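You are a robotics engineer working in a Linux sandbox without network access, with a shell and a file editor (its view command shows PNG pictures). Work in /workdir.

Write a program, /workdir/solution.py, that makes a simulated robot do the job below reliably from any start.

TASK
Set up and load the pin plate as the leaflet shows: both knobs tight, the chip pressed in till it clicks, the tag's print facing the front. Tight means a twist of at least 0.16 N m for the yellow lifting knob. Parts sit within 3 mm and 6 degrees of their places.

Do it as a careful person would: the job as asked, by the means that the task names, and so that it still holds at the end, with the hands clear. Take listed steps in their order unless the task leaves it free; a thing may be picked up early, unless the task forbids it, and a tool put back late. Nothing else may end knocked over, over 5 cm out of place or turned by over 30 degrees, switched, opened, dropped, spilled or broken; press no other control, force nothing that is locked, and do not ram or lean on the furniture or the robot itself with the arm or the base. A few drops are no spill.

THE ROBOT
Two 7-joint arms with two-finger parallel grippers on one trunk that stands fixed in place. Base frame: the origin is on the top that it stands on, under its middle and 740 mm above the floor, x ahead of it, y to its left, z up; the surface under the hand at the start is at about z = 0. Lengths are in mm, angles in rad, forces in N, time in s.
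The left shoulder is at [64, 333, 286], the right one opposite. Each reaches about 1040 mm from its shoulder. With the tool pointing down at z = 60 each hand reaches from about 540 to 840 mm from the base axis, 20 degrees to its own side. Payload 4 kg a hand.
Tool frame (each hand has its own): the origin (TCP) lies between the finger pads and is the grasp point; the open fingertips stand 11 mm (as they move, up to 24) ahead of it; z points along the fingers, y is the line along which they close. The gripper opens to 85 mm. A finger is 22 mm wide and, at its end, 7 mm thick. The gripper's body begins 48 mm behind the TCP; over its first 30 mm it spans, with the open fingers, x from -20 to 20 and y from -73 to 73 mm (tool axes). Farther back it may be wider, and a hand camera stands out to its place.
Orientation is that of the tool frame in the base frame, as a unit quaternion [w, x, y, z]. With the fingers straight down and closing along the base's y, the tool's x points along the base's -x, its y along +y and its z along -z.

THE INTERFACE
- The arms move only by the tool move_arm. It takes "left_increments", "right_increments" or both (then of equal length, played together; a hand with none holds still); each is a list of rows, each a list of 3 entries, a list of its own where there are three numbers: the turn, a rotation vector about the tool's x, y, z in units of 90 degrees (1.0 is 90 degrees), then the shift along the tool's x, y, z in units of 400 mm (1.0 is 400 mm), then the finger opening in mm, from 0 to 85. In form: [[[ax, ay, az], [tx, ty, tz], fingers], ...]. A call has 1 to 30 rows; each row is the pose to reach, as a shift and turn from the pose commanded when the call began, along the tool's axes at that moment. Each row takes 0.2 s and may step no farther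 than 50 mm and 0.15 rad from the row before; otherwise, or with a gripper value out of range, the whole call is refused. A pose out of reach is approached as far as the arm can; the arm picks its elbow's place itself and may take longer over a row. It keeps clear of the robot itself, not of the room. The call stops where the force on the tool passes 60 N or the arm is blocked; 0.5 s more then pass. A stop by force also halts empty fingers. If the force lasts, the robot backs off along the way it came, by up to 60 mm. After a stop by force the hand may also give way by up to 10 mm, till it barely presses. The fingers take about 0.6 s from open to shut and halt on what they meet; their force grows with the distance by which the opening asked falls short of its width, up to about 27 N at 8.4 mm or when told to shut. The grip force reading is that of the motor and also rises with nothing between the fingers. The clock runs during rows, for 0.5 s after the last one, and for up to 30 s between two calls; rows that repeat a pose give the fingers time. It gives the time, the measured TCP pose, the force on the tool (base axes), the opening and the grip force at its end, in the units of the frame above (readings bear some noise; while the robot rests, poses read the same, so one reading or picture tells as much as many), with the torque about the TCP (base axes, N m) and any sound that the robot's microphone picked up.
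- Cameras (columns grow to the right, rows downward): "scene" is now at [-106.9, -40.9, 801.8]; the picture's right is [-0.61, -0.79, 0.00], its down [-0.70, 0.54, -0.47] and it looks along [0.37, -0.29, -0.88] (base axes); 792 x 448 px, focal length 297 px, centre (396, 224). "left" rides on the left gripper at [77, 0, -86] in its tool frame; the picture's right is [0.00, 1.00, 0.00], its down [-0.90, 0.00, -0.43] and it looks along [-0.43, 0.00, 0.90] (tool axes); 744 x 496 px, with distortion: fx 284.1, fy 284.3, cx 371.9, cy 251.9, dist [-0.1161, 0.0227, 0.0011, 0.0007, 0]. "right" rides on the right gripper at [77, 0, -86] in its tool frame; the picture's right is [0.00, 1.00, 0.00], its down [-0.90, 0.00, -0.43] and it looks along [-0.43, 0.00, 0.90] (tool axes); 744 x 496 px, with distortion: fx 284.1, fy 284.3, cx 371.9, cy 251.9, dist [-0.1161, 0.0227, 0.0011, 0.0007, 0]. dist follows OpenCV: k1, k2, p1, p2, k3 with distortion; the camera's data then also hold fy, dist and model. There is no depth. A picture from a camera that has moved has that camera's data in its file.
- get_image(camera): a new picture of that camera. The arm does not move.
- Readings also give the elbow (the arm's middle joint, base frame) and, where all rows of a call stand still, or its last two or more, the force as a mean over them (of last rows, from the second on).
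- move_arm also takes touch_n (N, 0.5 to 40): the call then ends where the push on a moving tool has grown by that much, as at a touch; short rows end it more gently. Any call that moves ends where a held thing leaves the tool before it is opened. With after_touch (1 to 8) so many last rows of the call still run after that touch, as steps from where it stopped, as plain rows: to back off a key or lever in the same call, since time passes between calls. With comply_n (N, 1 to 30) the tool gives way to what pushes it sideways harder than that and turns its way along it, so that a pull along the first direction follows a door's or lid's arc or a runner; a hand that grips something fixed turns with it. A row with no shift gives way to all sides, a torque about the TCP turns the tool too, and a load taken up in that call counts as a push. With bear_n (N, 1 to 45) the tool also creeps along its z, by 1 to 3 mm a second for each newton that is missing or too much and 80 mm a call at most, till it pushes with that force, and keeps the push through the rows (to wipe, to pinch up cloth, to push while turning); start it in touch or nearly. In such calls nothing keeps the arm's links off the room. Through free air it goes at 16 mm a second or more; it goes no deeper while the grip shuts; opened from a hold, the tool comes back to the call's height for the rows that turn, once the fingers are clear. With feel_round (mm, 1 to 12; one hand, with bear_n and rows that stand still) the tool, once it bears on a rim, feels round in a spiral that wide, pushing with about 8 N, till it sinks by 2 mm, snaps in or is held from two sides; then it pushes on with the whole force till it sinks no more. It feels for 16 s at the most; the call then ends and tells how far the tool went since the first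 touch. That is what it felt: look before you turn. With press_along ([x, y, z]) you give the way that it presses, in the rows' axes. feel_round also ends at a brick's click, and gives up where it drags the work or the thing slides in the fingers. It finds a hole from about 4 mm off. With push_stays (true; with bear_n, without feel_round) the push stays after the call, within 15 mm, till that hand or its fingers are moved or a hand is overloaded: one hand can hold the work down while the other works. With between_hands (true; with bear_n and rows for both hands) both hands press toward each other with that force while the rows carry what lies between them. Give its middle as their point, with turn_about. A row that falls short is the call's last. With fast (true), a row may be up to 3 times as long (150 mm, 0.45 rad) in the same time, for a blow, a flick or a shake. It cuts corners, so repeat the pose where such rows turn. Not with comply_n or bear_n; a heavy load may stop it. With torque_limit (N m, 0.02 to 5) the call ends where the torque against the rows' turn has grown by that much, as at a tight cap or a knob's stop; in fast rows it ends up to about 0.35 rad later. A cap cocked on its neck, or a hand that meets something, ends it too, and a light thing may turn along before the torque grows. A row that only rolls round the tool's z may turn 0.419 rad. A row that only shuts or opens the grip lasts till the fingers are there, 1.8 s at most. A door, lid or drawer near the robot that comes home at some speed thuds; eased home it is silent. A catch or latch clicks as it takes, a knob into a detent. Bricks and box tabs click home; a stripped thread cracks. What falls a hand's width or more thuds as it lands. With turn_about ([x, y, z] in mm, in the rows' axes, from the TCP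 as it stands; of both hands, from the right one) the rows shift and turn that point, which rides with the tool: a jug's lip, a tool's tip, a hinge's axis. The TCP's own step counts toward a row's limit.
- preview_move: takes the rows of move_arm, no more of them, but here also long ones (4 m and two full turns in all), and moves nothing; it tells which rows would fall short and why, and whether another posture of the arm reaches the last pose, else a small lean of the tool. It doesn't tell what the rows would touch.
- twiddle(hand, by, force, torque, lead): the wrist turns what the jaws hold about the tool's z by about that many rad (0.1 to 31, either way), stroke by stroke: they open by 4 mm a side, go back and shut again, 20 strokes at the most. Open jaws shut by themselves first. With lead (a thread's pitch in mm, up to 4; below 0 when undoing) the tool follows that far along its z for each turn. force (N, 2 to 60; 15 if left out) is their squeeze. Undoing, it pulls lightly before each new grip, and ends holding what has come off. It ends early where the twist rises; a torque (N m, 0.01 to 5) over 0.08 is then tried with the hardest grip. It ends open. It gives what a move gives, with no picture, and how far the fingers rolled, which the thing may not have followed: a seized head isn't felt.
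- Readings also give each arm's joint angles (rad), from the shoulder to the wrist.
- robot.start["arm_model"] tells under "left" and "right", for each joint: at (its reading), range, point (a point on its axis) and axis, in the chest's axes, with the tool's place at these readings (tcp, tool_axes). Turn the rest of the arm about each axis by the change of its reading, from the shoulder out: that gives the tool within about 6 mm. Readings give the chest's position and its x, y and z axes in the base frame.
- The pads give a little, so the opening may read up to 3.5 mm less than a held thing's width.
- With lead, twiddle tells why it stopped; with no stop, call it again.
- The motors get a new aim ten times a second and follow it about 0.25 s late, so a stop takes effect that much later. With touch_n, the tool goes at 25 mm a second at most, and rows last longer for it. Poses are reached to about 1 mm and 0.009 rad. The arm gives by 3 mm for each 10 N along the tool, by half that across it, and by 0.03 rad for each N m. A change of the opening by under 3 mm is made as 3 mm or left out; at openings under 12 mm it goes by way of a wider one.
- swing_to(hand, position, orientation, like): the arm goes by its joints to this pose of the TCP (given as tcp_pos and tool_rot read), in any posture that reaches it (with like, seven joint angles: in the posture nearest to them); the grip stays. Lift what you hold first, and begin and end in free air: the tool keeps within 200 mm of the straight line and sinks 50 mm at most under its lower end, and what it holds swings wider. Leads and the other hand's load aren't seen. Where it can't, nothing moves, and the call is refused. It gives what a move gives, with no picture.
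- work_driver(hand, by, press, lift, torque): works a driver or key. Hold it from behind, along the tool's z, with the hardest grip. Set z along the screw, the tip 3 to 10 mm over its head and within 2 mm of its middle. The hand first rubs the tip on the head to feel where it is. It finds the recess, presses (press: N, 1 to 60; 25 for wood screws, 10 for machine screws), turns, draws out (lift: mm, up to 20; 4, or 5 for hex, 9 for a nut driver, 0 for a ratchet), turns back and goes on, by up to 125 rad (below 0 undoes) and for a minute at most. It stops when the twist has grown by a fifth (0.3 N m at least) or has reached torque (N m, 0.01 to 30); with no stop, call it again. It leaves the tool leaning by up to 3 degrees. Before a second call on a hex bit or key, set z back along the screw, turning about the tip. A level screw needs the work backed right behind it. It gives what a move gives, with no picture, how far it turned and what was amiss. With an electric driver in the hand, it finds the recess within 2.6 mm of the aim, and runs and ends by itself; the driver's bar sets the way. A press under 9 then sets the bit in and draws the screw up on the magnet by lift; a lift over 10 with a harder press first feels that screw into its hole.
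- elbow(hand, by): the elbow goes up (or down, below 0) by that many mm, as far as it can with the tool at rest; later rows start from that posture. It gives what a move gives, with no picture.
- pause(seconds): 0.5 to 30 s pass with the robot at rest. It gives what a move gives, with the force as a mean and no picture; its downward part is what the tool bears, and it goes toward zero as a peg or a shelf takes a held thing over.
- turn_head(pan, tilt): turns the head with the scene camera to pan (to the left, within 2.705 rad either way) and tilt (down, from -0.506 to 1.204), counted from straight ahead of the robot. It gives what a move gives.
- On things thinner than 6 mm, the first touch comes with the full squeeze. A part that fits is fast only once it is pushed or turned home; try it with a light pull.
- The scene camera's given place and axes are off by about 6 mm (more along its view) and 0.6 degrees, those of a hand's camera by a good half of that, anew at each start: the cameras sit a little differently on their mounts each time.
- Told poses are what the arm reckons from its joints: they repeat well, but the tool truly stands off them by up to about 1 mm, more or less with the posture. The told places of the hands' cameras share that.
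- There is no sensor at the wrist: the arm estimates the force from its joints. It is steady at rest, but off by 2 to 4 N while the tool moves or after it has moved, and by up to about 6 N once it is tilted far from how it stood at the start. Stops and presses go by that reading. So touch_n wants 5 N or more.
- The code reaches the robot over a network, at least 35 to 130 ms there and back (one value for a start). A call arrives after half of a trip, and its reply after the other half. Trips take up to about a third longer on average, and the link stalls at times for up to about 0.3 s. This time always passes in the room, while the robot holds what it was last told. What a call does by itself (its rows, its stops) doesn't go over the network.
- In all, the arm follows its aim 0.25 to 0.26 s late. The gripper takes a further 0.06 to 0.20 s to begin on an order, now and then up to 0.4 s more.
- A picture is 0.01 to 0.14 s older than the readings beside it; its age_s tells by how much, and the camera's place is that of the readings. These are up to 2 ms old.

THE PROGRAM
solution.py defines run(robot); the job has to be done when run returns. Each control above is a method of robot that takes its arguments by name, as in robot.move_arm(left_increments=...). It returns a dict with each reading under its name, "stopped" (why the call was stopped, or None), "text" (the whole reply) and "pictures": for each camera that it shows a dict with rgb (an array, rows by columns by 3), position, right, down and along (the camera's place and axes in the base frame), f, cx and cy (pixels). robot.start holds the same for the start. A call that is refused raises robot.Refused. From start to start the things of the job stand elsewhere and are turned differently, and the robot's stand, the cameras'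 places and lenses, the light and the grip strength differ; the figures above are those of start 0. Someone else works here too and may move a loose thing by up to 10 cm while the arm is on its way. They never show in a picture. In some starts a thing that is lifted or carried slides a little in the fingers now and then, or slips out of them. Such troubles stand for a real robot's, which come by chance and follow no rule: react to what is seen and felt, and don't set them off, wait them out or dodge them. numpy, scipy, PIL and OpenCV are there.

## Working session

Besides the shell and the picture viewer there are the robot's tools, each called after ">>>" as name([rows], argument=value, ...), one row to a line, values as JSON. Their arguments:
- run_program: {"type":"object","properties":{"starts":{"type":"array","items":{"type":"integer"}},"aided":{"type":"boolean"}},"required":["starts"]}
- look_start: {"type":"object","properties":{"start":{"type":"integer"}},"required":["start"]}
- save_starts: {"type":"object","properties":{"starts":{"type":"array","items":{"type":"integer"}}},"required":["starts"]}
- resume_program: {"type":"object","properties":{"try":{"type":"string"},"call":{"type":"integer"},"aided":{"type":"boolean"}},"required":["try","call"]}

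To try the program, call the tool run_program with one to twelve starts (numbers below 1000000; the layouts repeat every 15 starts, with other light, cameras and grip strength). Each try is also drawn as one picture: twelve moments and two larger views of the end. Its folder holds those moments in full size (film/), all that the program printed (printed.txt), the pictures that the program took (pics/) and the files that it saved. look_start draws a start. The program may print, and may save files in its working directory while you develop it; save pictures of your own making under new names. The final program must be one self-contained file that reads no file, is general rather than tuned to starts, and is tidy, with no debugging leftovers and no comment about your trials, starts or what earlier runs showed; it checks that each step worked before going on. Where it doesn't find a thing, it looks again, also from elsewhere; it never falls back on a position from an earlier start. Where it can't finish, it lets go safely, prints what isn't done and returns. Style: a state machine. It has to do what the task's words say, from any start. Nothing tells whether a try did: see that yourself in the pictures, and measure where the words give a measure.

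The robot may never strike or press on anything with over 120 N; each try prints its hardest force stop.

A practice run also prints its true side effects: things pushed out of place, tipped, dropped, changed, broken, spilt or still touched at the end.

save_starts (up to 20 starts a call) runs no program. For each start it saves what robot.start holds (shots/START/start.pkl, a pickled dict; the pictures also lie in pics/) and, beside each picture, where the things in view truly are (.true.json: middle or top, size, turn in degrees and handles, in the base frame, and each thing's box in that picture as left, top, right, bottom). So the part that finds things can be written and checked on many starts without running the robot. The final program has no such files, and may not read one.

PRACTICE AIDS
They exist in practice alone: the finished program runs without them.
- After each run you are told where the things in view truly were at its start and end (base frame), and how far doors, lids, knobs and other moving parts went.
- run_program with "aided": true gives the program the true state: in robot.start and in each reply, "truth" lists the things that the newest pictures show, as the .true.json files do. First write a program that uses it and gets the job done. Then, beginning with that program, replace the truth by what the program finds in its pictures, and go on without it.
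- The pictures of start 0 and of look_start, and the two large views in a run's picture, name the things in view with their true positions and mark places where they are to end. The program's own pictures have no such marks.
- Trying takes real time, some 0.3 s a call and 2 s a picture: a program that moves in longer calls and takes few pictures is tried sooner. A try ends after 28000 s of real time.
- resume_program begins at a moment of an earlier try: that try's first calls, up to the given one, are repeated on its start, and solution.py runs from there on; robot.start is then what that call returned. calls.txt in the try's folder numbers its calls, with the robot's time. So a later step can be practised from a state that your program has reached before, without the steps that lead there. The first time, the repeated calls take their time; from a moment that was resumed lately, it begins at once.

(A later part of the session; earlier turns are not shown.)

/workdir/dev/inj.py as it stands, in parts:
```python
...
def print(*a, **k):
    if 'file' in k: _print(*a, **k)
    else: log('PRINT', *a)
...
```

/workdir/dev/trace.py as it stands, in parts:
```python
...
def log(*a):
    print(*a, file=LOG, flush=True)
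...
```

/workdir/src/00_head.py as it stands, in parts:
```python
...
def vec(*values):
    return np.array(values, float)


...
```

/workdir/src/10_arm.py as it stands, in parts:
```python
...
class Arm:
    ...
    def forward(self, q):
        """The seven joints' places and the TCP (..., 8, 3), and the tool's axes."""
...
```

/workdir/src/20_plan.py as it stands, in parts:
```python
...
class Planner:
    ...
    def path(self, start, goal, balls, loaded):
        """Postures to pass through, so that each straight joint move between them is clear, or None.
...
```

>>> run_program(starts=[51,60,62,65,67,69,70,71,72,74], aided=true)

```text
start 51: the program ran to its end; ended at 2652 s after 1339 calls; force stops 0; side effects: nest billet0 on the floor; picture: runs/035_start51/film.png
truly, at the start (base frame, mm): nest pin middle [286.0, -668.0, 25.0], turned 90.0 degrees; nest pin middle [286.0, -632.0, 25.0], turned 90.0 degrees; nest pin middle [250.0, -668.0, 25.0], turned 90.0 degrees; nest pin middle [286.0, -148.0, 25.0], turned 90.0 degrees; nest pin middle [286.0, -112.0, 25.0], turned 90.0 degrees; nest pin middle [250.0, -148.0, 25.0], turned 90.0 degrees; nest pin middle [250.0, -632.0, 25.0], turned 90.0 degrees; nest pin middle [214.0, -668.0, 25.0], turned 90.0 degrees; nest pin middle [214.0, -632.0, 25.0], turned 90.0 degrees; nest pin middle [250.0, -112.0, 25.0], turned 90.0 degrees; nest pin middle [214.0, -148.0, 25.0], turned 90.0 degrees; nest pin middle [214.0, -112.0, 25.0], turned 90.0 degrees; brass billet middle [334.0, -534.0, 30.0], turned 38.0 degrees; aluminium billet middle [48.0, -204.0, 30.0], turned 142.0 degrees; aluminium billet middle [108.0, -724.0, 30.0], turned -1.0 degrees; brass billet middle [318.0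, -292.0, 30.0], turned -83.0 degrees
truly, at the end (base frame, mm): nest pin middle [257.0, -422.0, 29.0], turned 92.0 degrees; nest pin middle [275.0, -338.0, 29.0], turned -164.0 degrees; nest pin middle [257.0, -462.0, 29.0], turned 120.0 degrees; nest pin middle [131.0, -338.0, 29.0], turned 141.0 degrees; nest pin middle [165.0, -318.0, 29.0], turned 105.0 degrees; nest pin middle [165.0, -358.0, 29.0], turned 135.0 degrees; nest pin middle [223.0, -442.0, 29.0], turned 105.0 degrees; nest pin middle [183.0, -442.0, 29.0], turned 61.0 degrees; nest pin middle [139.0, -467.0, 29.0], turned 87.0 degrees; nest pin middle [139.0, -417.0, 29.0], turned 120.0 degrees; nest pin middle [231.0, -313.0, 29.0], turned 90.0 degrees; nest pin middle [232.0, -363.0, 29.0], turned 135.0 degrees; brass billet middle [668.0, -432.0, -724.0], turned 100.0 degrees; aluminium billet middle [154.0, -444.0, 50.0], turned -173.0 degrees; aluminium billet middle [245.0, -339.0, 50.0], turned 89.0 degrees; brass billet middle [154.0, -339.0, 50.0], turned -99.0 degrees
drops 6 setbacks 13 done 11111111111111111110

start 60: the program ran to its end; ended at 2730 s after 1365 calls; force stops 0; side effects: none; picture: runs/035_start60/film.png
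truly, at the start (base frame, mm): nest pin middle [286.0, -668.0, 25.0], turned 90.0 degrees; nest pin middle [286.0, -632.0, 25.0], turned 90.0 degrees; nest pin middle [250.0, -668.0, 25.0], turned 90.0 degrees; nest pin middle [286.0, -148.0, 25.0], turned 90.0 degrees; nest pin middle [286.0, -112.0, 25.0], turned 90.0 degrees; nest pin middle [250.0, -148.0, 25.0], turned 90.0 degrees; nest pin middle [250.0, -632.0, 25.0], turned 90.0 degrees; nest pin middle [214.0, -668.0, 25.0], turned 90.0 degrees; nest pin middle [214.0, -632.0, 25.0], turned 90.0 degrees; nest pin middle [250.0, -112.0, 25.0], turned 90.0 degrees; nest pin middle [214.0, -148.0, 25.0], turned 90.0 degrees; nest pin middle [214.0, -112.0, 25.0], turned 90.0 degrees; brass billet middle [343.0, -739.0, 30.0], turned 109.0 degrees; aluminium billet middle [286.0, 40.0, 30.0], turned -28.0 degrees; aluminium billet middle [-38.0, -703.0, 30.0], turned 36.0 degrees; brass billet middle [344.0, -316.0, 30.0], turned 36.0 degrees
truly, at the end (base frame, mm): nest pin middle [165.0, -318.0, 29.0], turned 45.0 degrees; nest pin middle [131.0, -338.0, 29.0], turned 61.0 degrees; nest pin middle [139.0, -417.0, 29.0], turned 45.0 degrees; nest pin middle [232.0, -313.0, 29.0], turned 76.0 degrees; nest pin middle [232.0, -363.0, 29.0], turned 24.0 degrees; nest pin middle [223.0, -442.0, 29.0], turned 29.0 degrees; nest pin middle [165.0, -358.0, 29.0], turned 148.0 degrees; nest pin middle [140.0, -467.0, 29.0], turned 105.0 degrees; nest pin middle [183.0, -442.0, 29.0], turned -108.0 degrees; nest pin middle [275.0, -338.0, 29.0], turned 119.0 degrees; nest pin middle [257.0, -462.0, 29.0], turned -40.0 degrees; brass billet middle [247.0, -441.0, 50.0], turned 92.0 degrees; aluminium billet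 middle [155.0, -441.0, 50.0], turned -92.0 degrees; aluminium billet middle [246.0, -338.0, 50.0], turned -131.0 degrees; brass billet middle [153.0, -337.0, 50.0], turned 27.0 degrees; green order tag middle [132.0, -512.0, 31.0], turned 90.0 degrees
drops 11 setbacks 12 done 11111111111111111111

start 62: the program ran to its end; ended at 2284 s after 1029 calls; force stops 0; side effects: nest knob0 on the floor; picture: runs/035_start62/film.png
truly, at the start (base frame, mm): nest pin middle [286.0, -668.0, 25.0], turned 90.0 degrees; nest pin middle [286.0, -632.0, 25.0], turned 90.0 degrees; nest pin middle [250.0, -668.0, 25.0], turned 90.0 degrees; nest pin middle [286.0, -148.0, 25.0], turned 90.0 degrees; nest pin middle [286.0, -112.0, 25.0], turned 90.0 degrees; nest pin middle [250.0, -148.0, 25.0], turned 90.0 degrees; nest pin middle [250.0, -632.0, 25.0], turned 90.0 degrees; nest pin middle [214.0, -668.0, 25.0], turned 90.0 degrees; nest pin middle [207.0, -594.0, 6.0], turned 5.0 degrees; nest pin middle [250.0, -112.0, 25.0], turned 90.0 degrees; nest pin middle [214.0, -148.0, 25.0], turned 90.0 degrees; nest pin middle [214.0, -112.0, 25.0], turned 90.0 degrees; brass billet middle [47.0, -774.0, 30.0], turned 32.0 degrees; aluminium billet middle [31.0, -107.0, 30.0], turned 83.0 degrees; aluminium billet middle [317.0, -537.0, 30.0], turned 56.0 degrees; brass billet middle [110.0, -203.0, 30.0], turned 72.0 degrees
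truly, at the end (base frame, mm): nest pin middle [257.0, -423.0, 29.0], turned 105.0 degrees; nest pin middle [275.0, -338.0, 29.0], turned 165.0 degrees; nest pin middle [258.0, -462.0, 29.0], turned 75.0 degrees; nest pin middle [131.0, -338.0, 29.0], turned 135.0 degrees; nest pin middle [166.0, -318.0, 29.0], turned 105.0 degrees; nest pin middle [140.0, -417.0, 29.0], turned 150.0 degrees; nest pin middle [223.0, -442.0, 29.0], turned 105.0 degrees; nest pin middle [183.0, -442.0, 29.0], turned 60.0 degrees; nest pin middle [165.0, -358.0, 29.0], turned -61.0 degrees; nest pin middle [140.0, -467.0, 29.0], turned 179.0 degrees; nest pin middle [232.0, -313.0, 29.0], turned 90.0 degrees; nest pin middle [232.0, -363.0, 29.0], turned 135.0 degrees; brass billet middle [47.0, -774.0, 30.0], turned 32.0 degrees; aluminium billet middle [31.0, -107.0, 30.0], turned 83.0 degrees; aluminium billet middle [317.0, -537.0, 30.0], turned 56.0 degrees; brass billet middle [110.0, -203.0, 30.0], turned 72.0 degrees
drops 4 setbacks 12 done 11111111111111100000

start 65: the program ran to its end; ended at 2189 s after 1101 calls; force stops 0; side effects: none; picture: runs/035_start65/film.png
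truly, at the start (base frame, mm): nest pin middle [294.0, -715.0, 6.0], turned 1.0 degrees; nest pin middle [286.0, -632.0, 25.0], turned 90.0 degrees; nest pin middle [250.0, -668.0, 25.0], turned 90.0 degrees; nest pin middle [286.0, -148.0, 25.0], turned 90.0 degrees; nest pin middle [286.0, -112.0, 25.0], turned 90.0 degrees; nest pin middle [250.0, -148.0, 25.0], turned 90.0 degrees; nest pin middle [250.0, -632.0, 25.0], turned 90.0 degrees; nest pin middle [214.0, -668.0, 25.0], turned 90.0 degrees; nest pin middle [214.0, -632.0, 25.0], turned 90.0 degrees; nest pin middle [250.0, -112.0, 25.0], turned 90.0 degrees; nest pin middle [214.0, -148.0, 25.0], turned 90.0 degrees; nest pin middle [214.0, -112.0, 25.0], turned 90.0 degrees; brass billet middle [157.0, -776.0, 30.0], turned 41.0 degrees; aluminium billet middle [340.0, -293.0, 30.0], turned -179.0 degrees; aluminium billet middle [8.0, -784.0, 30.0], turned 142.0 degrees; brass billet middle [142.0, 13.0, 30.0], turned 45.0 degrees
truly, at the end (base frame, mm): nest pin middle [131.0, -338.0, 29.0], turned -77.0 degrees; nest pin middle [165.0, -318.0, 29.0], turned 90.0 degrees; nest pin middle [140.0, -417.0, 29.0], turned 62.0 degrees; nest pin middle [231.0, -363.0, 29.0], turned 60.0 degrees; nest pin middle [224.0, -442.0, 29.0], turned 60.0 degrees; nest pin middle [258.0, -462.0, 29.0], turned 17.0 degrees; nest pin middle [166.0, -358.0, 29.0], turned 15.0 degrees; nest pin middle [183.0, -442.0, 29.0], turned 105.0 degrees; nest pin middle [140.0, -467.0, 29.0], turned 45.0 degrees; nest pin middle [257.0, -422.0, 29.0], turned 105.0 degrees; nest pin middle [232.0, -313.0, 29.0], turned 88.0 degrees; nest pin middle [275.0, -338.0, 29.0], turned 140.0 degrees; brass billet middle [246.0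, -442.0, 50.0], turned 53.0 degrees; aluminium billet middle [155.0, -444.0, 50.0], turned -164.0 degrees; aluminium billet middle [246.0, -338.0, 50.0], turned 56.0 degrees; brass billet middle [153.0, -340.0, 50.0], turned -86.0 degrees
drops 8 setbacks 8 done 11111111111111111111

start 67: the program ran to its end; ended at 2018 s after 1019 calls; force stops 0; side effects: none; picture: runs/035_start67/film.png
truly, at the start (base frame, mm): nest pin middle [286.0, -668.0, 25.0], turned 90.0 degrees; nest pin middle [286.0, -632.0, 25.0], turned 90.0 degrees; nest pin middle [250.0, -668.0, 25.0], turned 90.0 degrees; nest pin middle [297.0, -197.0, 6.0], turned 177.0 degrees; nest pin middle [286.0, -112.0, 25.0], turned 90.0 degrees; nest pin middle [250.0, -148.0, 25.0], turned 90.0 degrees; nest pin middle [250.0, -632.0, 25.0], turned 90.0 degrees; nest pin middle [214.0, -668.0, 25.0], turned 90.0 degrees; nest pin middle [214.0, -632.0, 25.0], turned 90.0 degrees; nest pin middle [250.0, -112.0, 25.0], turned 90.0 degrees; nest pin middle [214.0, -148.0, 25.0], turned 90.0 degrees; nest pin middle [214.0, -112.0, 25.0], turned 90.0 degrees; brass billet middle [338.0, -772.0, 30.0], turned -149.0 degrees; aluminium billet middle [83.0, -237.0, 30.0], turned 19.0 degrees; aluminium billet middle [145.0, -812.0, 30.0], turned 19.0 degrees; brass billet middle [344.0, -230.0, 30.0], turned 98.0 degrees
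truly, at the end (base frame, mm): nest pin middle [165.0, -357.0, 29.0], turned 45.0 degrees; nest pin middle [131.0, -338.0, 29.0], turned 60.0 degrees; nest pin middle [139.0, -467.0, 29.0], turned 30.0 degrees; nest pin middle [232.0, -363.0, 29.0], turned 43.0 degrees; nest pin middle [166.0, -318.0, 29.0], turned 105.0 degrees; nest pin middle [223.0, -442.0, 29.0], turned 30.0 degrees; nest pin middle [139.0, -417.0, 29.0], turned 45.0 degrees; nest pin middle [183.0, -442.0, 29.0], turned 134.0 degrees; nest pin middle [232.0, -313.0, 29.0], turned -98.0 degrees; nest pin middle [275.0, -338.0, 29.0], turned 88.0 degrees; nest pin middle [258.0, -462.0, 29.0], turned -75.0 degrees; nest pin middle [258.0, -422.0, 29.0], turned -111.0 degrees; brass billet middle [247.0, -442.0, 50.0], turned -119.0 degrees; aluminium billet middle [155.0, -443.0, 50.0], turned 34.0 degrees; aluminium billet middle [247.0, -339.0, 50.0], turned 94.0 degrees; brass billet middle [155.0, -338.0, 50.0], turned -167.0 degrees
drops 2 setbacks 6 done 11111111111111111111

start 69: the program ran to its end; ended at 2239 s after 1097 calls; force stops 0; side effects: none; picture: runs/035_start69/film.png
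truly, at the start (base frame, mm): nest pin middle [286.0, -768.0, 25.0], turned 90.0 degrees; nest pin middle [272.0, -686.0, 6.0], turned 5.0 degrees; nest pin middle [250.0, -768.0, 25.0], turned 90.0 degrees; nest pin middle [286.0, -248.0, 25.0], turned 90.0 degrees; nest pin middle [286.0, -212.0, 25.0], turned 90.0 degrees; nest pin middle [250.0, -248.0, 25.0], turned 90.0 degrees; nest pin middle [250.0, -732.0, 25.0], turned 90.0 degrees; nest pin middle [214.0, -768.0, 25.0], turned 90.0 degrees; nest pin middle [214.0, -732.0, 25.0], turned 90.0 degrees; nest pin middle [250.0, -212.0, 25.0], turned 90.0 degrees; nest pin middle [214.0, -248.0, 25.0], turned 90.0 degrees; nest pin middle [214.0, -212.0, 25.0], turned 90.0 degrees; brass billet middle [126.0, -668.0, 30.0], turned -34.0 degrees; aluminium billet middle [179.0, -92.0, 30.0], turned -88.0 degrees; aluminium billet middle [51.0, -595.0, 30.0], turned -115.0 degrees; brass billet middle [85.0, -518.0, 30.0], turned -42.0 degrees
truly, at the end (base frame, mm): nest pin middle [166.0, -458.0, 29.0], turned 43.0 degrees; nest pin middle [131.0, -438.0, 29.0], turned -77.0 degrees; nest pin middle [183.0, -542.0, 29.0], turned 86.0 degrees; nest pin middle [165.0, -418.0, 29.0], turned 105.0 degrees; nest pin middle [231.0, -413.0, 29.0], turned 140.0 degrees; nest pin middle [139.0, -567.0, 29.0], turned 0.0 degrees; nest pin middle [231.0, -463.0, 29.0], turned 135.0 degrees; nest pin middle [274.0, -438.0, 29.0], turned 89.0 degrees; nest pin middle [223.0, -542.0, 29.0], turned 31.0 degrees; nest pin middle [257.0, -562.0, 29.0], turned 31.0 degrees; brass billet middle [154.0, -437.0, 50.0], turned -4.0 degrees; aluminium billet middle [153.0, -542.0, 50.0], turned -42.0 degrees; aluminium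 billet middle [245.0, -438.0, 50.0], turned -54.0 degrees; brass billet middle [246.0, -541.0, 50.0], turned 169.0 degrees; green order tag middle [132.0, -612.0, 31.0], turned 90.0 degrees; yellow lifting knob middle [200.0, -620.0, 35.0], turned 24.0 degrees
drops 3 setbacks 7 done 11111111111111111111

start 70: the program ran to its end; ended at 1876 s after 967 calls; force stops 0; side effects: none; picture: runs/035_start70/film.png
truly, at the start (base frame, mm): nest pin middle [286.0, -668.0, 25.0], turned 90.0 degrees; nest pin middle [286.0, -632.0, 25.0], turned 90.0 degrees; nest pin middle [250.0, -668.0, 25.0], turned 90.0 degrees; nest pin middle [286.0, -148.0, 25.0], turned 90.0 degrees; nest pin middle [286.0, -112.0, 25.0], turned 90.0 degrees; nest pin middle [250.0, -148.0, 25.0], turned 90.0 degrees; nest pin middle [250.0, -632.0, 25.0], turned 90.0 degrees; nest pin middle [214.0, -668.0, 25.0], turned 90.0 degrees; nest pin middle [214.0, -632.0, 25.0], turned 90.0 degrees; nest pin middle [250.0, -112.0, 25.0], turned 90.0 degrees; nest pin middle [214.0, -148.0, 25.0], turned 90.0 degrees; nest pin middle [214.0, -112.0, 25.0], turned 90.0 degrees; brass billet middle [240.0, -770.0, 30.0], turned 57.0 degrees; aluminium billet middle [152.0, 74.0, 30.0], turned 45.0 degrees; aluminium billet middle [65.0, -418.0, 30.0], turned -79.0 degrees; brass billet middle [328.0, -21.0, 30.0], turned -21.0 degrees
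truly, at the end (base frame, mm): nest pin middle [165.0, -318.0, 29.0], turned 60.0 degrees; nest pin middle [131.0, -338.0, 29.0], turned 58.0 degrees; nest pin middle [140.0, -417.0, 29.0], turned 61.0 degrees; nest pin middle [231.0, -363.0, 29.0], turned 77.0 degrees; nest pin middle [223.0, -442.0, 29.0], turned 137.0 degrees; nest pin middle [231.0, -313.0, 29.0], turned 91.0 degrees; nest pin middle [166.0, -358.0, 29.0], turned 13.0 degrees; nest pin middle [182.0, -442.0, 29.0], turned 60.0 degrees; nest pin middle [139.0, -467.0, 29.0], turned 59.0 degrees; nest pin middle [275.0, -338.0, 29.0], turned 109.0 degrees; nest pin middle [257.0, -462.0, 29.0], turned 15.0 degrees; nest pin middle [257.0, -422.0, 29.0], turned 15.0 degrees; brass billet middle [245.0, -441.0, 50.0], turned 129.0 degrees; aluminium billet middle [152.0, -443.0, 50.0], turned 119.0 degrees; aluminium billet middle [246.0, -337.0, 50.0], turned -48.0 degrees; brass billet middle [153.0, -340.0, 50.0], turned 29.0 degrees
drops 4 setbacks 5 done 11111111111111111111

start 71: the program ran to its end; ended at 2987 s after 1363 calls; force stops 0; side effects: none; picture: runs/035_start71/film.png
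truly, at the start (base frame, mm): nest pin middle [286.0, -668.0, 25.0], turned 90.0 degrees; nest pin middle [286.0, -632.0, 25.0], turned 90.0 degrees; nest pin middle [250.0, -668.0, 25.0], turned 90.0 degrees; nest pin middle [286.0, -148.0, 25.0], turned 90.0 degrees; nest pin middle [286.0, -112.0, 25.0], turned 90.0 degrees; nest pin middle [250.0, -148.0, 25.0], turned 90.0 degrees; nest pin middle [250.0, -632.0, 25.0], turned 90.0 degrees; nest pin middle [214.0, -668.0, 25.0], turned 90.0 degrees; nest pin middle [214.0, -632.0, 25.0], turned 90.0 degrees; nest pin middle [250.0, -112.0, 25.0], turned 90.0 degrees; nest pin middle [214.0, -148.0, 25.0], turned 90.0 degrees; nest pin middle [214.0, -112.0, 25.0], turned 90.0 degrees; brass billet middle [161.0, -847.0, 30.0], turned 59.0 degrees; aluminium billet middle [298.0, 11.0, 30.0], turned 159.0 degrees; aluminium billet middle [61.0, -422.0, 30.0], turned 180.0 degrees; brass billet middle [332.0, -71.0, 30.0], turned 14.0 degrees
truly, at the end (base frame, mm): nest pin middle [166.0, -318.0, 29.0], turned 60.0 degrees; nest pin middle [131.0, -338.0, 29.0], turned 59.0 degrees; nest pin middle [139.0, -417.0, 29.0], turned 56.0 degrees; nest pin middle [232.0, -363.0, 29.0], turned 75.0 degrees; nest pin middle [275.0, -338.0, 29.0], turned -151.0 degrees; nest pin middle [232.0, -313.0, 29.0], turned 17.0 degrees; nest pin middle [165.0, -358.0, 29.0], turned 15.0 degrees; nest pin middle [183.0, -442.0, 29.0], turned 60.0 degrees; nest pin middle [139.0, -467.0, 29.0], turned 58.0 degrees; nest pin middle [223.0, -442.0, 29.0], turned 60.0 degrees; nest pin middle [257.0, -423.0, 29.0], turned 45.0 degrees; nest pin middle [257.0, -462.0, 29.0], turned -91.0 degrees; brass billet middle [246.0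, -443.0, 50.0], turned 153.0 degrees; aluminium billet middle [246.0, -339.0, 50.0], turned -150.0 degrees; aluminium billet middle [154.0, -443.0, 50.0], turned -61.0 degrees; brass billet middle [154.0, -339.0, 50.0], turned 14.0 degrees
drops 8 setbacks 13 done 11111111111111111111

start 72: the program ran to its end; ended at 2023 s after 1049 calls; force stops 0; side effects: none; picture: runs/035_start72/film.png
truly, at the start (base frame, mm): nest pin middle [286.0, -668.0, 25.0], turned 90.0 degrees; nest pin middle [286.0, -632.0, 25.0], turned 90.0 degrees; nest pin middle [250.0, -668.0, 25.0], turned 90.0 degrees; nest pin middle [286.0, -148.0, 25.0], turned 90.0 degrees; nest pin middle [286.0, -112.0, 25.0], turned 90.0 degrees; nest pin middle [250.0, -148.0, 25.0], turned 90.0 degrees; nest pin middle [250.0, -632.0, 25.0], turned 90.0 degrees; nest pin middle [214.0, -668.0, 25.0], turned 90.0 degrees; nest pin middle [214.0, -632.0, 25.0], turned 90.0 degrees; nest pin middle [250.0, -112.0, 25.0], turned 90.0 degrees; nest pin middle [214.0, -148.0, 25.0], turned 90.0 degrees; nest pin middle [214.0, -112.0, 25.0], turned 90.0 degrees; brass billet middle [313.0, -446.0, 30.0], turned 135.0 degrees; aluminium billet middle [19.0, -201.0, 30.0], turned 104.0 degrees; aluminium billet middle [112.0, -781.0, 30.0], turned 96.0 degrees; brass billet middle [90.0, 72.0, 30.0], turned -115.0 degrees
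truly, at the end (base frame, mm): nest pin middle [165.0, -318.0, 29.0], turned 90.0 degrees; nest pin middle [131.0, -338.0, 29.0], turned 60.0 degrees; nest pin middle [140.0, -417.0, 29.0], turned -95.0 degrees; nest pin middle [275.0, -338.0, 29.0], turned 106.0 degrees; nest pin middle [223.0, -442.0, 29.0], turned 90.0 degrees; nest pin middle [232.0, -313.0, 29.0], turned 90.0 degrees; nest pin middle [166.0, -358.0, 29.0], turned 1.0 degrees; nest pin middle [140.0, -467.0, 29.0], turned 104.0 degrees; nest pin middle [183.0, -442.0, 29.0], turned 75.0 degrees; nest pin middle [232.0, -363.0, 29.0], turned 134.0 degrees; nest pin middle [258.0, -422.0, 29.0], turned 90.0 degrees; nest pin middle [258.0, -462.0, 29.0], turned 45.0 degrees; brass billet middle [155.0, -339.0, 50.0], turned 89.0 degrees; aluminium billet middle [154.0, -443.0, 50.0], turned 149.0 degrees; aluminium billet middle [247.0, -338.0, 50.0], turned -159.0 degrees; brass billet middle [247.0, -442.0, 50.0], turned 115.0 degrees
drops 5 setbacks 5 done 11111111111111111111

start 74: the program ran to its end; ended at 2122 s after 1107 calls; force stops 0; side effects: none; picture: runs/035_start74/film.png
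truly, at the start (base frame, mm): nest pin middle [286.0, -668.0, 25.0], turned 90.0 degrees; nest pin middle [286.0, -632.0, 25.0], turned 90.0 degrees; nest pin middle [250.0, -668.0, 25.0], turned 90.0 degrees; nest pin middle [286.0, -148.0, 25.0], turned 90.0 degrees; nest pin middle [286.0, -112.0, 25.0], turned 90.0 degrees; nest pin middle [250.0, -148.0, 25.0], turned 90.0 degrees; nest pin middle [250.0, -632.0, 25.0], turned 90.0 degrees; nest pin middle [214.0, -668.0, 25.0], turned 90.0 degrees; nest pin middle [214.0, -632.0, 25.0], turned 90.0 degrees; nest pin middle [250.0, -112.0, 25.0], turned 90.0 degrees; nest pin middle [214.0, -148.0, 25.0], turned 90.0 degrees; nest pin middle [214.0, -112.0, 25.0], turned 90.0 degrees; brass billet middle [113.0, -749.0, 30.0], turned 77.0 degrees; aluminium billet middle [355.0, -196.0, 30.0], turned 8.0 degrees; aluminium billet middle [83.0, -565.0, 30.0], turned 160.0 degrees; brass billet middle [126.0, 37.0, 30.0], turned 121.0 degrees
truly, at the end (base frame, mm): nest pin middle [165.0, -318.0, 29.0], turned 60.0 degrees; nest pin middle [131.0, -338.0, 29.0], turned 57.0 degrees; nest pin middle [139.0, -417.0, 29.0], turned 60.0 degrees; nest pin middle [275.0, -338.0, 29.0], turned 119.0 degrees; nest pin middle [223.0, -442.0, 29.0], turned 105.0 degrees; nest pin middle [257.0, -462.0, 29.0], turned 15.0 degrees; nest pin middle [165.0, -358.0, 29.0], turned 15.0 degrees; nest pin middle [182.0, -442.0, 29.0], turned -86.0 degrees; nest pin middle [140.0, -467.0, 29.0], turned 60.0 degrees; nest pin middle [231.0, -313.0, 29.0], turned 90.0 degrees; nest pin middle [232.0, -363.0, 29.0], turned 135.0 degrees; brass billet middle [245.0, -442.0, 50.0], turned 123.0 degrees; aluminium billet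 middle [246.0, -338.0, 50.0], turned 8.0 degrees; aluminium billet middle [153.0, -442.0, 50.0], turned 176.0 degrees; brass billet middle [153.0, -339.0, 50.0], turned 147.0 degrees; green order tag middle [132.0, -512.0, 31.0], turned 90.0 degrees
drops 4 setbacks 6 done 11111111111111111111
```

```bash
cd /workdir; for s in 51 62; do echo == $s; grep -E "^(DROP|PRINT|  TRUE|DRAG|FETCH)" runs/035_start$s/log.txt | grep -v -e leaflet -e "soft jaw" -e "FETCH pin.*24..\]->" | uniq | cut -c1-170 | awk '/-7[0-9][0-9].0\] tilt/{print prev2; print prev1; print prev; print; exit} {prev2=prev1;prev1=prev;prev=$0}'; done; grep -h "^PRINT" runs/035_start*/log.txt | grep -v -e "Not done" | sed 's/row [0-9]*//' | cut -c1-110 | sort | uniq -c | sort -rn
```

```text
== 51
FETCH brass billet [ 334.  -534.7   29.9]->[ 245.9 -442.9   49.9] right c2.1 open44 pick(l-11 h-60) place(l-11 h-60) foot[10. -0. 57.]
DROP 6 ('brass billet', 'swing') at [ 301.1 -499.6  166.7]
PRINT carry: the jaws do not hold the brass billet as they should
  TRUE brass billet [668.0, -432.0, -724.0] tilt 90 yaw 100.0 MISSED 854.6 [0. 0. 1.]
== 62
      9 PRINT carry: the jaws do not hold the pin as they should
      9 PRINT carry: the jaws do not hold the brass billet as they should
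      8 PRINT The pin plate is set up and loaded.
      7 PRINT seat: the jaws do not hold the pin as they should
      7 PRINT choose: no brass billet is in sight and in reach
      6 PRINT choose: no knob is in sight and in reach
      5 PRINT carry: the right arm did not arrive: stopped (right hand): the held thing left the tool; the commanded p
      4 PRINT carry: the jaws do not hold the tag as they should
      4 PRINT carry: the jaws do not hold the aluminium billet as they should
      3 PRINT lift: the jaws do not hold the brass billet as they should
      3 PRINT lift: the jaws do not hold the aluminium billet as they should
      3 PRINT carry: the jaws do not hold the knob as they should
      2 PRINT thread: the knob has not caught its thread
      2 PRINT seat: the jaws do not hold the chip as they should
      2 PRINT lift: the right arm fell short: stopped in  (right hand): the held thing left the tool; the commanded po
      2 PRINT lift: the left arm fell short: stopped in  (left hand): the held thing left the tool; the commanded pose
      2 PRINT lift: the jaws do not hold the pin as they should
      2 PRINT lift: the jaws do not hold the knob as they should
      2 PRINT fetch: the pin is not where it was
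      2 PRINT fetch: the knob is not where it was
      2 PRINT fetch: the brass billet is not where it was
      2 PRINT carry: the left arm did not arrive: stopped (left hand): the held thing left the tool; the commanded pos
      2 PRINT carry: the jaws do not hold the chip as they should
      1 PRINT seat: the jaws do not hold the knob as they should
      1 PRINT seat: the jaws do not hold the aluminium billet as they should
      1 PRINT lift: the jaws do not hold the tag as they should
      1 PRINT lift: the jaws do not hold the chip as they should
      1 PRINT fetch: the aluminium billet is not where it was
```

```bash
cd /workdir; grep -n -E "^(DROP|PRINT|  TRUE|DRAG|FETCH)" runs/035_start62/log.txt | grep -v -e leaflet -e "soft jaw" -e "FETCH pin.*24..\]->" | uniq -f1 | cut -c1-170 | sed -n 1,40p; grep -l "has not caught" runs/035*/log.txt
```

```text
30:  TRUE nest pin [207.0, -594.0, 6.0] tilt 90 yaw 5.0 found 1.4 [-0.09  1.    0.  ]
32:FETCH pin [ 208.1 -593.2    5.9]L->[ 132.3 -338.    28.9] left c4.1 open24 pick(l45 h-85) place(l-45 h15) foot[14. -0. 43.]
48:DROP 1 ('pin', 'lift') at [ 206.3 -572.8   78.2]
50:PRINT lift: the jaws do not hold the pin as they should
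94:  TRUE nest pin [208.0, -587.0, 8.0] tilt 77 yaw -18.0 found 1.5 [-0.02  0.97  0.25]
96:FETCH pin [ 209.4 -587.2    8.5]L->[224.    4.   20.9] RELAY left c4.6 open24 pick(l-42 h91) place(l34 h60) foot[-10.  -0.  40.]
187:FETCH pin [224.5   2.8  20.9]->[ 166.3 -357.7   28.9] left c2.8 open24 pick(l34 h165) place(l34 h-165) foot[-19.  -0.  37.]
272:PRINT carry: the left arm did not arrive: stopped (left hand): the held thing left the tool; the commanded pose is now the measured one
328:  TRUE nest pin [326.0, -155.0, 6.0] tilt 90 yaw 68.0 found 1.3 [ 0.93 -0.37  0.  ]
331:FETCH pin [ 327.3 -154.8    5.9]L->[ 140.7 -466.9   28.9] right c3.6 open24 pick(l34 h159) place(l-56 h-45) foot[20. -0. 39.]
603:FETCH knob [  43.7 -199.2   14.9]->[ 200.9 -260.    34.9] left c1.7 open41 pick(l0 h45) place(l0 h60) foot[ 0. -0. 27.]
730:FETCH tag [ 171.2 -650.    26.9]->[ 133.1 -512.    30.9] right c1.6 open15 pick(l-22 h-90) place(l-22 h-90) foot[14. -0. 40.]
750:DROP 2 ('tag', 'swing') at [ 139.  -546.2  126.7]
753:PRINT carry: the jaws do not hold the tag as they should
805:  TRUE green order tag [147.0, -624.0, 25.0] tilt 90 yaw -1.0 found 1.3 [0. 0. 1.]
807:FETCH tag [ 147.6 -624.3   23.9]->[ 133.1 -512.    30.9] right c2.5 open15 pick(l22 h90) place(l22 h90) foot[-14.  -0.  40.]
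842:FETCH chip [ 168.3 -125.9   25.9]->[ 266.9 -261.9   22.4] left c1.2 open36 pick(l0 h135) place(l0 h135) foot[-2. -0. 35.]
867:DROP 3 ('chip', 'descent') at [ 265.5 -260.4   93.2]
869:PRINT seat: the jaws do not hold the chip as they should
935:  TRUE green order tag [132.0, -511.0, 32.0] tilt 90 yaw -180.0 found 1.5 [ 0. -1.  0.]
954:FETCH pin [ 140.7 -467.    28.9]->[ 215.2 -668.    24.9] RELAY right c3.3 open24 pick(l-22 h-105) place(l-22 h-135) foot[14. -0. 39.]
983:FETCH tag [ 132.2 -511.9   30.9]L->[226.    6.    1.4] RELAY lying right c4.2 open60 pick(l-34 h0) place(l56 h180) foot[ -9. -24.  22.]
1011:FETCH tag [228.7   5.5   1.4]L->[ 171.2 -650.    26.9] RELAY right c4.4 open62 pick(l34 h-90) place(l-56 h0) foot[26. -0. 44.]
1069:FETCH tag [ 169.3 -650.8   26.9]->[ 133.1 -512.    30.9] right c2.4 open15 pick(l22 h87) place(l22 h90) foot[-14.  -0.  40.]
1103:FETCH knob [  71.3 -675.7   14.9]->[ 201.1 -520.    34.9] right c1.7 open41 pick(l0 h90) place(l0 h150) foot[ 0. -0. 27.]
1111:PRINT fetch: the knob is not where it was
1165:FETCH knob [  70.5 -728.4   14.9]->[ 201.1 -520.    34.9] right c2.1 open41 pick(l0 h-105) place(l0 h-45) foot[ 0. -0. 27.]
1184:DROP 4 ('knob', 'swing') at [ 245.9 -680.   167.3]
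1188:PRINT carry: the jaws do not hold the knob as they should
1244:PRINT choose: no knob is in sight and in reach
1516:PRINT Not done: the knob at (0, -130) on the plate.
1517:PRINT Not done: the brass billet at (-46, 52) on the plate.
1518:PRINT Not done: the aluminium billet at (-46, -52) on the plate.
1519:PRINT Not done: the aluminium billet at (46, 52) on the plate.
1520:PRINT Not done: the brass billet at (46, -52) on the plate.
runs/035_start67/log.txt
```

```bash
cd /workdir; for f in $(grep -l "has not caught" runs/035*/log.txt); do echo $f; grep -n -B42 -A22 "has not caught" $f | cut -c1-190 | sed 's/ q \[.*\]//' | head -90; done
```

```text
runs/035_start67/log.txt
601-  sighting pin [ 258.2  -422.53   28.81] score 0.53 [-0.23 -0.05  0.  ] 
602-  sighting pin [ 258.17 -461.85   28.81] score 0.52 [-0.01  0.04  0.  ] 
603-  sighting chip [ 266.96 -262.2    22.31] score 0.30 [-0.01 -0.13 -1.92] 
604-  plate Plate(origin=array([ 200.87, -390.15,   -0.19]), yaw=np.float64(-0.0006784726826541389)) {'right': array([ 0.74,  2.93, -3.69,  0.  , -0.  , -0.  ]), 'left': array([-2.87,  1.93,
605-  parts [('pin', [132, -338, 29], 1), ('pin', [166, -318, 29], 1), ('pin', [166, -358, 29], 1), ('pin', [140, -417, 29], 1), ('pin', [140, -467, 29], 1), ('pin', [184, -442, 29], 1), ('p
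606-  done [1, 1, 1, 1, 1, 1, 1, 1, 1, 1, 1, 1, 0, 0, 0, 0, 0, 0, 0, 0] cpu 5.3
607-CHOOSE
608-FETCH knob [ -37.5 -186.7   14.8]->[ 201.  -260.2   34.8] left c1.1 open41 pick(l0 h-90) place(l0 h-0) foot[ 0. -0. 27.]
609-    408 t866 move_ l 2  pos [257.2 -15.9 298.2] F [-0.9  0.4  0.2] T [-0.01 -0.21 -0.06] op 40.8 gf 0.1 q   
610-    409 t869 swing l   pos [  18.  -138.5  212.3] F [-2.   0.5  0.9] T [-0.01 -0.23  0.04] op 40.8 gf 0.0  
611-    410 t870 swing l   pos [ -37.9 -186.9  114.2] F [-2.   0.6 -0.2] T [-0.04 -0.17 -0.01] op 40.8 gf 0.0  
612-    411 t870 picture 103 left truth []
613-  sighted [ -40.62 -185.89   14.81] moved [-3.17  0.78  0.  ] score 0.49 []
614-    412 t871 move_ l 2  pos [ -41.3 -185.9   63.1] F [-1.5  0.1  0.9] T [ 0.06 -0.1  -0.04] op 40.8 gf 0.1 q   
615-    413 t871 picture 104 left truth []
616-  sighted [ -40.68 -185.86   14.81] moved [-0.05  0.03  0.  ] score 0.47 []
617-    414 t872 move_ l 1  pos [ -41.  -185.8   63.4] F [-1.4  0.  -0.2] T [ 0.05 -0.09 -0.01] op 40.8 gf 0.0 q   
618-    415 t875 move_ l 10 {'touch_n': 10} pos [ -40.7 -185.8   26.4] F [-1.8  0.   0.4] T [-0.01 -0.19 -0.04] op 40.8 gf 0.1  
619-    416 t876 move_ l 2  pos [ -40.6 -185.7   26.3] F [-1.8  0.1  0.6] T [-0.02 -0.19 -0.04] op 30.0 gf 26.0 q   
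620-LIFT
621-    417 t877 move_ l 3  pos [ -40.7 -185.3   42.8] F [-1.7 -1.2 -0.8] T [ 0.25 -0.2  -0.09] op 30.0 gf 25.3 q   
622-    418 t878 move_ l 3  pos [ -40.5 -185.8  114.4] F [-1.6  0.3 -0.1] T [ 0.08 -0.17 -0.07] op 29.2 gf 25.7 q   
623-CARRY
624-    419 t880 swing l   pos [  15.2 -103.5  161.8] F [-2.1 -0.2 -0.6] T [ 0.   -0.19 -0.14] op 29.2 gf 25.7  
625-    420 t882 swing l   pos [ 205.3 -215.2  186.2] F [-1.4  0.  -0.9] T [-0.03  0.02 -0.04] op 29.2 gf 25.7  
626-    421 t884 swing l   pos [ 200.8 -260.1  114.2] F [-2.   0.5  0.3] T [-0.1  -0.06 -0.02] op 29.2 gf 26.2  
627-SEAT
628-    422 t884 picture 105 left truth [('nest pin', [232.0, -313.0, 29.0], 0, -98.0)]
629-  bias [-1.19 -1.04  0.73] at [ 200.96 -260.15   34.81]
630-    423 t885 move_ l 1  pos [ 199.8 -261.3  115.3] F [-2.  -0.4 -0.9] T [ 0.06 -0.11 -0.06] op 29.2 gf 25.4 q   
631-    424 t889 move_ l 17 {'touch_n': 8.0} pos [ 200.  -261.    59.5] F [-2.1  0.8  1.2] T [ 0.01 -0.34  0.  ] op 29.2 gf 25.6 stopped in row 
632-THREAD
633-    425 t891 move_ l 4  pos [ 200.2 -261.5   59.4] F [-1.3  0.3  2.3] T [-0.05 -0.08 -0.16] op 29.2 gf 26.3 q   
634-    426 t892 move_ l 4  pos [ 200.3 -261.1   64.6] F [-2.1  0.3  0. ] T [ 0.1  -0.3  -0.12] op 29.2 gf 25.5 q   
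635-    427 t893 move_ l 1  pos [ 200.1 -261.    64.4] F [-2.1  0.   0. ] T [ 0.16 -0.3  -0.11] op 29.2 gf 26.1 q   
636-    428 t894 move_ l 3  pos [ 199.8 -261.1   59.5] F [-1.  -0.4  0.5] T [ 0.21 -0.12  0.04] op 29.2 gf 26.0 q   
637-    429 t896 move_ l 4  pos [ 200.2 -261.6   59.6] F [-2.   0.5  0.4] T [ 0.05 -0.28  0.02] op 29.2 gf 25.2 q   
638-    430 t898 move_ l 4  pos [ 199.8 -262.5   56.1] F [-1.1 -1.3  0.9] T [-0.07 -0.27 -0.05] op 29.2 gf 25.9 q   
639-    431 t899 move_ l 3  pos [ 199.8 -261.5   60.9] F [-1.5  0.1  0. ] T [ 0.11 -0.22 -0.07] op 29.2 gf 25.8 q   
640-    432 t900 move_ l 1  pos [ 199.7 -261.8   61. ] F [-1.5  0.1 -0.2] T [ 0.1  -0.23 -0.08] op 29.2 gf 26.2 q   
641-    433 t901 move_ l 3  pos [ 199.7 -262.8   56. ] F [-1.3 -0.9 -0.1] T [ 0.18 -0.28  0.07] op 29.2 gf 25.2 q   
642-    434 t902 move_ l 4  pos [ 201.2 -261.6   56. ] F [ 0.2  1.2 -0.8] T [ 0.03 -0.37 -0.08] op 29.2 gf 26.1 q   
643:PRINT thread: the knob has not caught its thread
644-RECOVER
645-    435 t903 move_ l 2  pos [ 201.1 -261.7   56.1] F [ 0.1  1.6 -0.4] T [-0.03 -0.39 -0.09] op 29.2 gf 25.8 q   
646-    436 t906 move_ l 7  pos [ 200.2 -262.5  116.5] F [-0.9  0.1 -0.7] T [ 0.12  0.03 -0.01] op 29.2 gf 25.8 q   
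647-CARRY
648-    437 t908 swing l   pos [ 200.8 -259.7  114.5] F [-1.5  0.7  0.2] T [-0.12 -0.02 -0.02] op 29.2 gf 25.9  
649-SEAT
650-    438 t908 picture 106 left truth []
651-  bias [-0.58 -1.09  0.43] at [ 200.96 -260.15   34.81]
652-    439 t909 move_ l 1  pos [ 200.4 -261.   114.8] F [-0.8 -0.5 -0.5] T [ 0.12  0.   -0.08] op 29.2 gf 25.8 q   
653-    440 t913 move_ l 17 {'touch_n': 8.0} pos [ 200.4 -261.    59.5] F [-2.   0.3  1.4] T [ 0.01 -0.16 -0.05] op 29.2 gf 26.4 stopped in row 
654-THREAD
655-    441 t914 move_ l 4  pos [ 201.3 -261.6   58.2] F [-0.7 -1.8 -1.1] T [-0.08 -0.33 -0.06] op 29.2 gf 26.2 q   
656-    442 t916 move_ l 3  pos [ 201.5 -261.7   63.5] F [-1.1  0.1 -0.8] T [-0.01 -0.07 -0.06] op 29.2 gf 25.3 q   
657-    443 t916 move_ l 1  pos [ 201.5 -261.7   63.2] F [-1.1  0.  -0.7] T [-0.01 -0.09 -0.03] op 29.2 gf 26.0 q   
658-    444 t918 move_ l 3  pos [ 201.5 -261.6   57.9] F [-2.1  1.3  0. ] T [-0.13 -0.17  0.  ] op 29.2 gf 25.9 q   
659-    445 t920 move_ l 4  pos [ 202.  -262.    58.5] F [ 1.2  1.8 -0.1] T [-0.1  -0.1  -0.09] op 29.2 gf 26.1 q   
660-    446 t921 move_ l 4  pos [ 201.1 -262.    54.1] F [-1.6  0.6 -0.6] T [ 0.01 -0.03 -0.16] op 29.2 gf 26.1 q   
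661-    447 t922 move_ l 3  pos [ 200.6 -262.4   59.1] F [-1.  -0.4 -0.4] T [ 0.14 -0.01 -0.2 ] op 29.2 gf 25.9 q   
662-    448 t923 move_ l 1  pos [ 200.7 -262.3   58.9] F [-0.8 -0.5 -0.2] T [ 0.16  0.03 -0.19] op 29.2 gf 26.1 q   
663-    449 t924 move_ l 3  pos [ 200.8 -262.    54.4] F [-1.9  0.4  0.2] T [ 0.09 -0.23 -0.18] op 29.2 gf 25.7 q   
664-    450 t926 move_ l 4  pos [ 201.7 -261.2   53.9] F [-0.8  2.  -1.9] T [ 0.12 -0.29 -0.27] op 29.2 gf 26.2 q   
665:PRINT thread: the knob has not caught its thread
666-RECOVER
667-    451 t927 move_ l 2  pos [ 201.7 -261.2   54. ] F [-0.6  2.1 -1.4] T [ 0.08 -0.3  -0.26] op 29.2 gf 25.9 q   
668-    452 t929 move_ l 7  pos [ 201.  -262.2  116.7] F [-1.4  1.5 -1.4] T [-0.28 -0.14 -0.14] op 29.2 gf 25.6 q   
669-CARRY
670-    453 t932 swing l   pos [183.6 -36.6 114.9] F [-0.9  0.   0.1] T [ 0.05 -0.09 -0.01] op 29.2 gf 25.5  
671-SEAT
672-    454 t932 picture 107 left truth []
673-  bias [0. 0. 0.] at [184.   -36.    14.81]
674-    455 t933 move_ l 1  pos [183.5 -36.3 114.5] F [-0.7 -0.1 -0.1] T [ 0.06 -0.06 -0.02] op 29.2 gf 26.3 q   
675-    456 t938 move_ l 24 {'touch_n': 8.0} pos [183.7 -35.6  33.1] F [-1.2  0.9  0.7] T [-0.04 -0.09 -0.05] op 29.2 gf 25.5 stopped in row 23 
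676-RELEASE
677-    457 t939 move_ l 2  pos [183.7 -35.6  33. ] F [-1.   0.5 -0.3] T [-0.08 -0.08 -0.07] op 41.2 gf 0.0 q   
678-    458 t940 move_ l 3  pos [184.2 -36.1  53.3] F [-1.1  0.  -0.5] T [ 0.02  0.   -0.17] op 41.2 gf 0.2 q   
679-    459 t942 move_ l 3  pos [184.  -36.  114.2] F [-2.8  0.  -0.4] T [-0.11 -0.46 -0.11] op 41.2 gf 0.2 q   
680-    460 t942 picture 108 left truth []
681-CHOOSE
682-FETCH knob [192.8 -29.9  14.8]->[ 201.  -260.2   34.8] left c0.6 open41 pick(l0 h30) place(l0 h60) foot[ 0. -0. 27.]
683-    461 t943 move_ l 2  pos [184.  -35.9 114.3] F [-2.7  0.2 -0.2] T [-0.11 -0.46 -0.12] op 41.2 gf 0.1 q   
684-    462 t944 swing l   pos [192.9 -29.4 114. ] F [-1.7  0.8 -0.2] T [-0.24 -0.3  -0.03] op 41.2 gf 0.1  
685-    463 t944 picture 109 left truth []
686-  sighted [192.65 -29.83  14.81] moved [-0.1   0.04  0.  ] score 0.49 []
687-    464 t945 move_ l 2  pos [192.1 -29.8  62.6] F [-1.7  0.4  0.4] T [ 0.05  0.   -0.06] op 41.2 gf 0.1 q   
```

```bash
cd /workdir; ls runs/035_start74 | grep -v -E "^(p[0-9]+|state[0-9]+).pkl"; ls runs/035_start74/pics | tail -5; ls runs/035_start74/pics | wc -l; tail -5 runs/035_start74/calls.txt | cut -c1-300; grep -n "roll\|touch_n" runs/035_start74/calls.txt | head -3 | cut -c1-300; cat dev/verify.py; cat dev/tw.py; ls runs/026_start70 | head
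```

```text
calls.txt
film
film.png
log.txt
pics
printed.txt
solution.py
991_right.png
994_right.json
994_right.png
997_right.json
997_right.png
488
1102 2103.7 s swing_to
1103 2103.8 s get_image
1104 2110.1 s swing_to
1105 2110.2 s get_image
1106 2121.5 s swing_to
# per start: close crops of the last survey (tag front, chip, knobs, whole plate), and logged twist/click
exec(open('/workdir/dev/rlib.py').read())
rows=[]
for d in sorted(glob.glob('/workdir/runs/%s_start*'%sys.argv[1])):
    run=d.split('/')[-1];ids,call=surveys(run)[-1]
    J=load_job(run,call+1);c=J.cell;V,_=load_views(run,ids,c)
    G={}
    for g in J.goals: G.setdefault(g.place.kind,[]).append(g.place)
    def best(p,want,others):
        ok=[v for v in V if v.sample(p.middle[None,None])[1].all() and in_sight(p.head-4*UP+p.frame[:,0]*2,v.origin,others,2)] or V
        return max(ok,key=lambda v:unit(v.origin-p.middle)@unit(want)/norm(v.origin-p.middle))
    allp=[g.place for g in J.goals];ims=[]
    for p,want,r in [(G[TAG][0],vec(1,0,0.3),40),(G[CHIP][0],vec(0,0,1),32),(G[KNOB][0],vec(0,1,0.6),32),(G[KNOB][1],vec(0,1,.6),32)]:
        ims.append(crop(best(p,want,[o for o in allp if o is not p]),p.middle,r,150))
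    mid=c.plate.at((0,0),40);ims.append(crop(min(V,key=lambda v:norm((v.origin-mid)[:2]-(90,0))),mid,190,150))
    im=np.hstack(ims).astype(np.uint8).copy();cv2.putText(im,run[9:],(2,16),0,0.6,(255,0,0),2);rows.append(im)
    L=open(d+'/log.txt').read()
    tw=[]
    for blk in L.split('\nTIGHTEN\n')[1:]:
        blk=re.split(r'\n[A-Z]',blk)[0];T=[float(m.split()[2]) for m in re.findall(r' T \[([^\]]*)\]',blk)];tw.append('%.2f'%max(T[-8:]))
    zs=[round(fit(p.moved(3*UP),V,c.plate,np.diag([1.2,1.2,4.]))[0].middle[2]-p.middle[2],1) for p in G[KNOB]+G[CHIP]]
    t=read_tag(G[TAG][0],V,c.plate)
    print(run,'twist',tw,'snaps',len(re.findall('snap',L)),'over home (knob,knob,chip)',*zs,'print contrast %.2f'%lettering(G[TAG][0],V,c.plate),'stops',re.findall(r'hardest[^|]*',L)[-1:])
save('v.png',tile(rows,2))
import re,sys,glob
for d in sorted(glob.glob('/workdir/runs/%s_start*'%sys.argv[1])):
    L=open(d+'/log.txt').read()
    for blk in L.split('\nTIGHTEN\n')[1:]:
        blk=re.split(r'\n[A-Z]',blk)[0]
        R=re.findall(r'move_ (\w) (\d+) .*?pos \[([^\]]*)\].* T \[([^\]]*)\] op ([\d.]+) gf ([\d.]+)',blk)
        print(d[-7:],R[0][0],len(R),' '.join('%.2f/%.0f/%.0f'%(float(r[3].split()[2]),float(r[4]),float(r[5])) for r in R[-13:-1]))
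calls.txt
film
film.png
log.txt
p000.pkl
p001.pkl
p002.pkl
p003.pkl
p004.pkl
p005.pkl
```

```bash
cd /workdir; cat > dev/t75.py <<'EOF'
exec(open('/workdir/dev/rlib.py').read())
from collections import defaultdict
S=defaultdict(list)
for f in sorted(glob.glob('/workdir/runs/03[35]*/log.txt')):
    Q={};kind=None;on=False;path=[]
    for l in open(f):
        if l.startswith('FETCH'): kind=l.split()[1]
        if l[0]!=' ':
            if on and l.startswith('SEAT') and len(path)>1:
                P=np.concatenate([ARMS[side].forward(np.linspace(a,b,max(int(np.abs(b-a).max()/0.03),2)))[0][:,7] for a,b in zip(path,path[1:])])
                S[kind].append((len(path)-1,len(P),(P[:,2]-max(P[0,2],P[-1,2])).mean(),(P[:,2]-max(P[0,2],P[-1,2])).max(),P[:,0].max(),(P[:,0]>330).mean(),(P[:,1]<-800).mean()))
            on=l.startswith('CARRY');path=[]
        m=re.match(r'\s+\d+ t\d+ (\w+) ([lr]) .* q \[([^\]]*)\]',l)
        if m and m[1]=='swing':
            side={'l':'left','r':'right'}[m[2]];q=vec(*map(float,m[3].split()))
            if on:
                if not path: path=[Q[side]]
                path.append(q)
            Q[side]=q
for k,v in S.items():
    v=np.array(v);print(k,len(v),'swings %.1f len %.0f meanrise %.0f'%(v[:,0].mean(),v[:,1].mean(),np.average(v[:,2],weights=v[:,1])),'maxrise p50/p90',np.percentile(v[:,3],[50,90]),'xmax p50/p90',np.percentile(v[:,4],[50,90]),'share x>330 %.2f'%np.average(v[:,5],weights=v[:,1]),'y<-800 %.2f'%np.average(v[:,6],weights=v[:,1]))
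EOF
OPENBLAS_NUM_THREADS=1 python3 dev/t75.py
```

```text
pin 272 swings 1.7 len 29 meanrise 6 maxrise p50/p90 [ 4.73 43.59] xmax p50/p90 [287.86 345.  ] share x>330 0.08 y<-800 0.00
knob 52 swings 1.7 len 29 meanrise 13 maxrise p50/p90 [17.63 65.41] xmax p50/p90 [236.77 311.95] share x>330 0.03 y<-800 0.00
tag 31 swings 1.5 len 29 meanrise 7 maxrise p50/p90 [ 0.76 29.65] xmax p50/p90 [170.43 351.74] share x>330 0.15 y<-800 0.00
chip 34 swings 1.7 len 41 meanrise 12 maxrise p50/p90 [ 1.35 69.66] xmax p50/p90 [268.85 321.81] share x>330 0.03 y<-800 0.00
brass 44 swings 1.6 len 32 meanrise 3 maxrise p50/p90 [ 6.65 36.71] xmax p50/p90 [280.09 352.26] share x>330 0.13 y<-800 0.02
aluminium 48 swings 1.9 len 40 meanrise 4 maxrise p50/p90 [13.46 32.69] xmax p50/p90 [314.71 361.07] share x>330 0.09 y<-800 0.00
```

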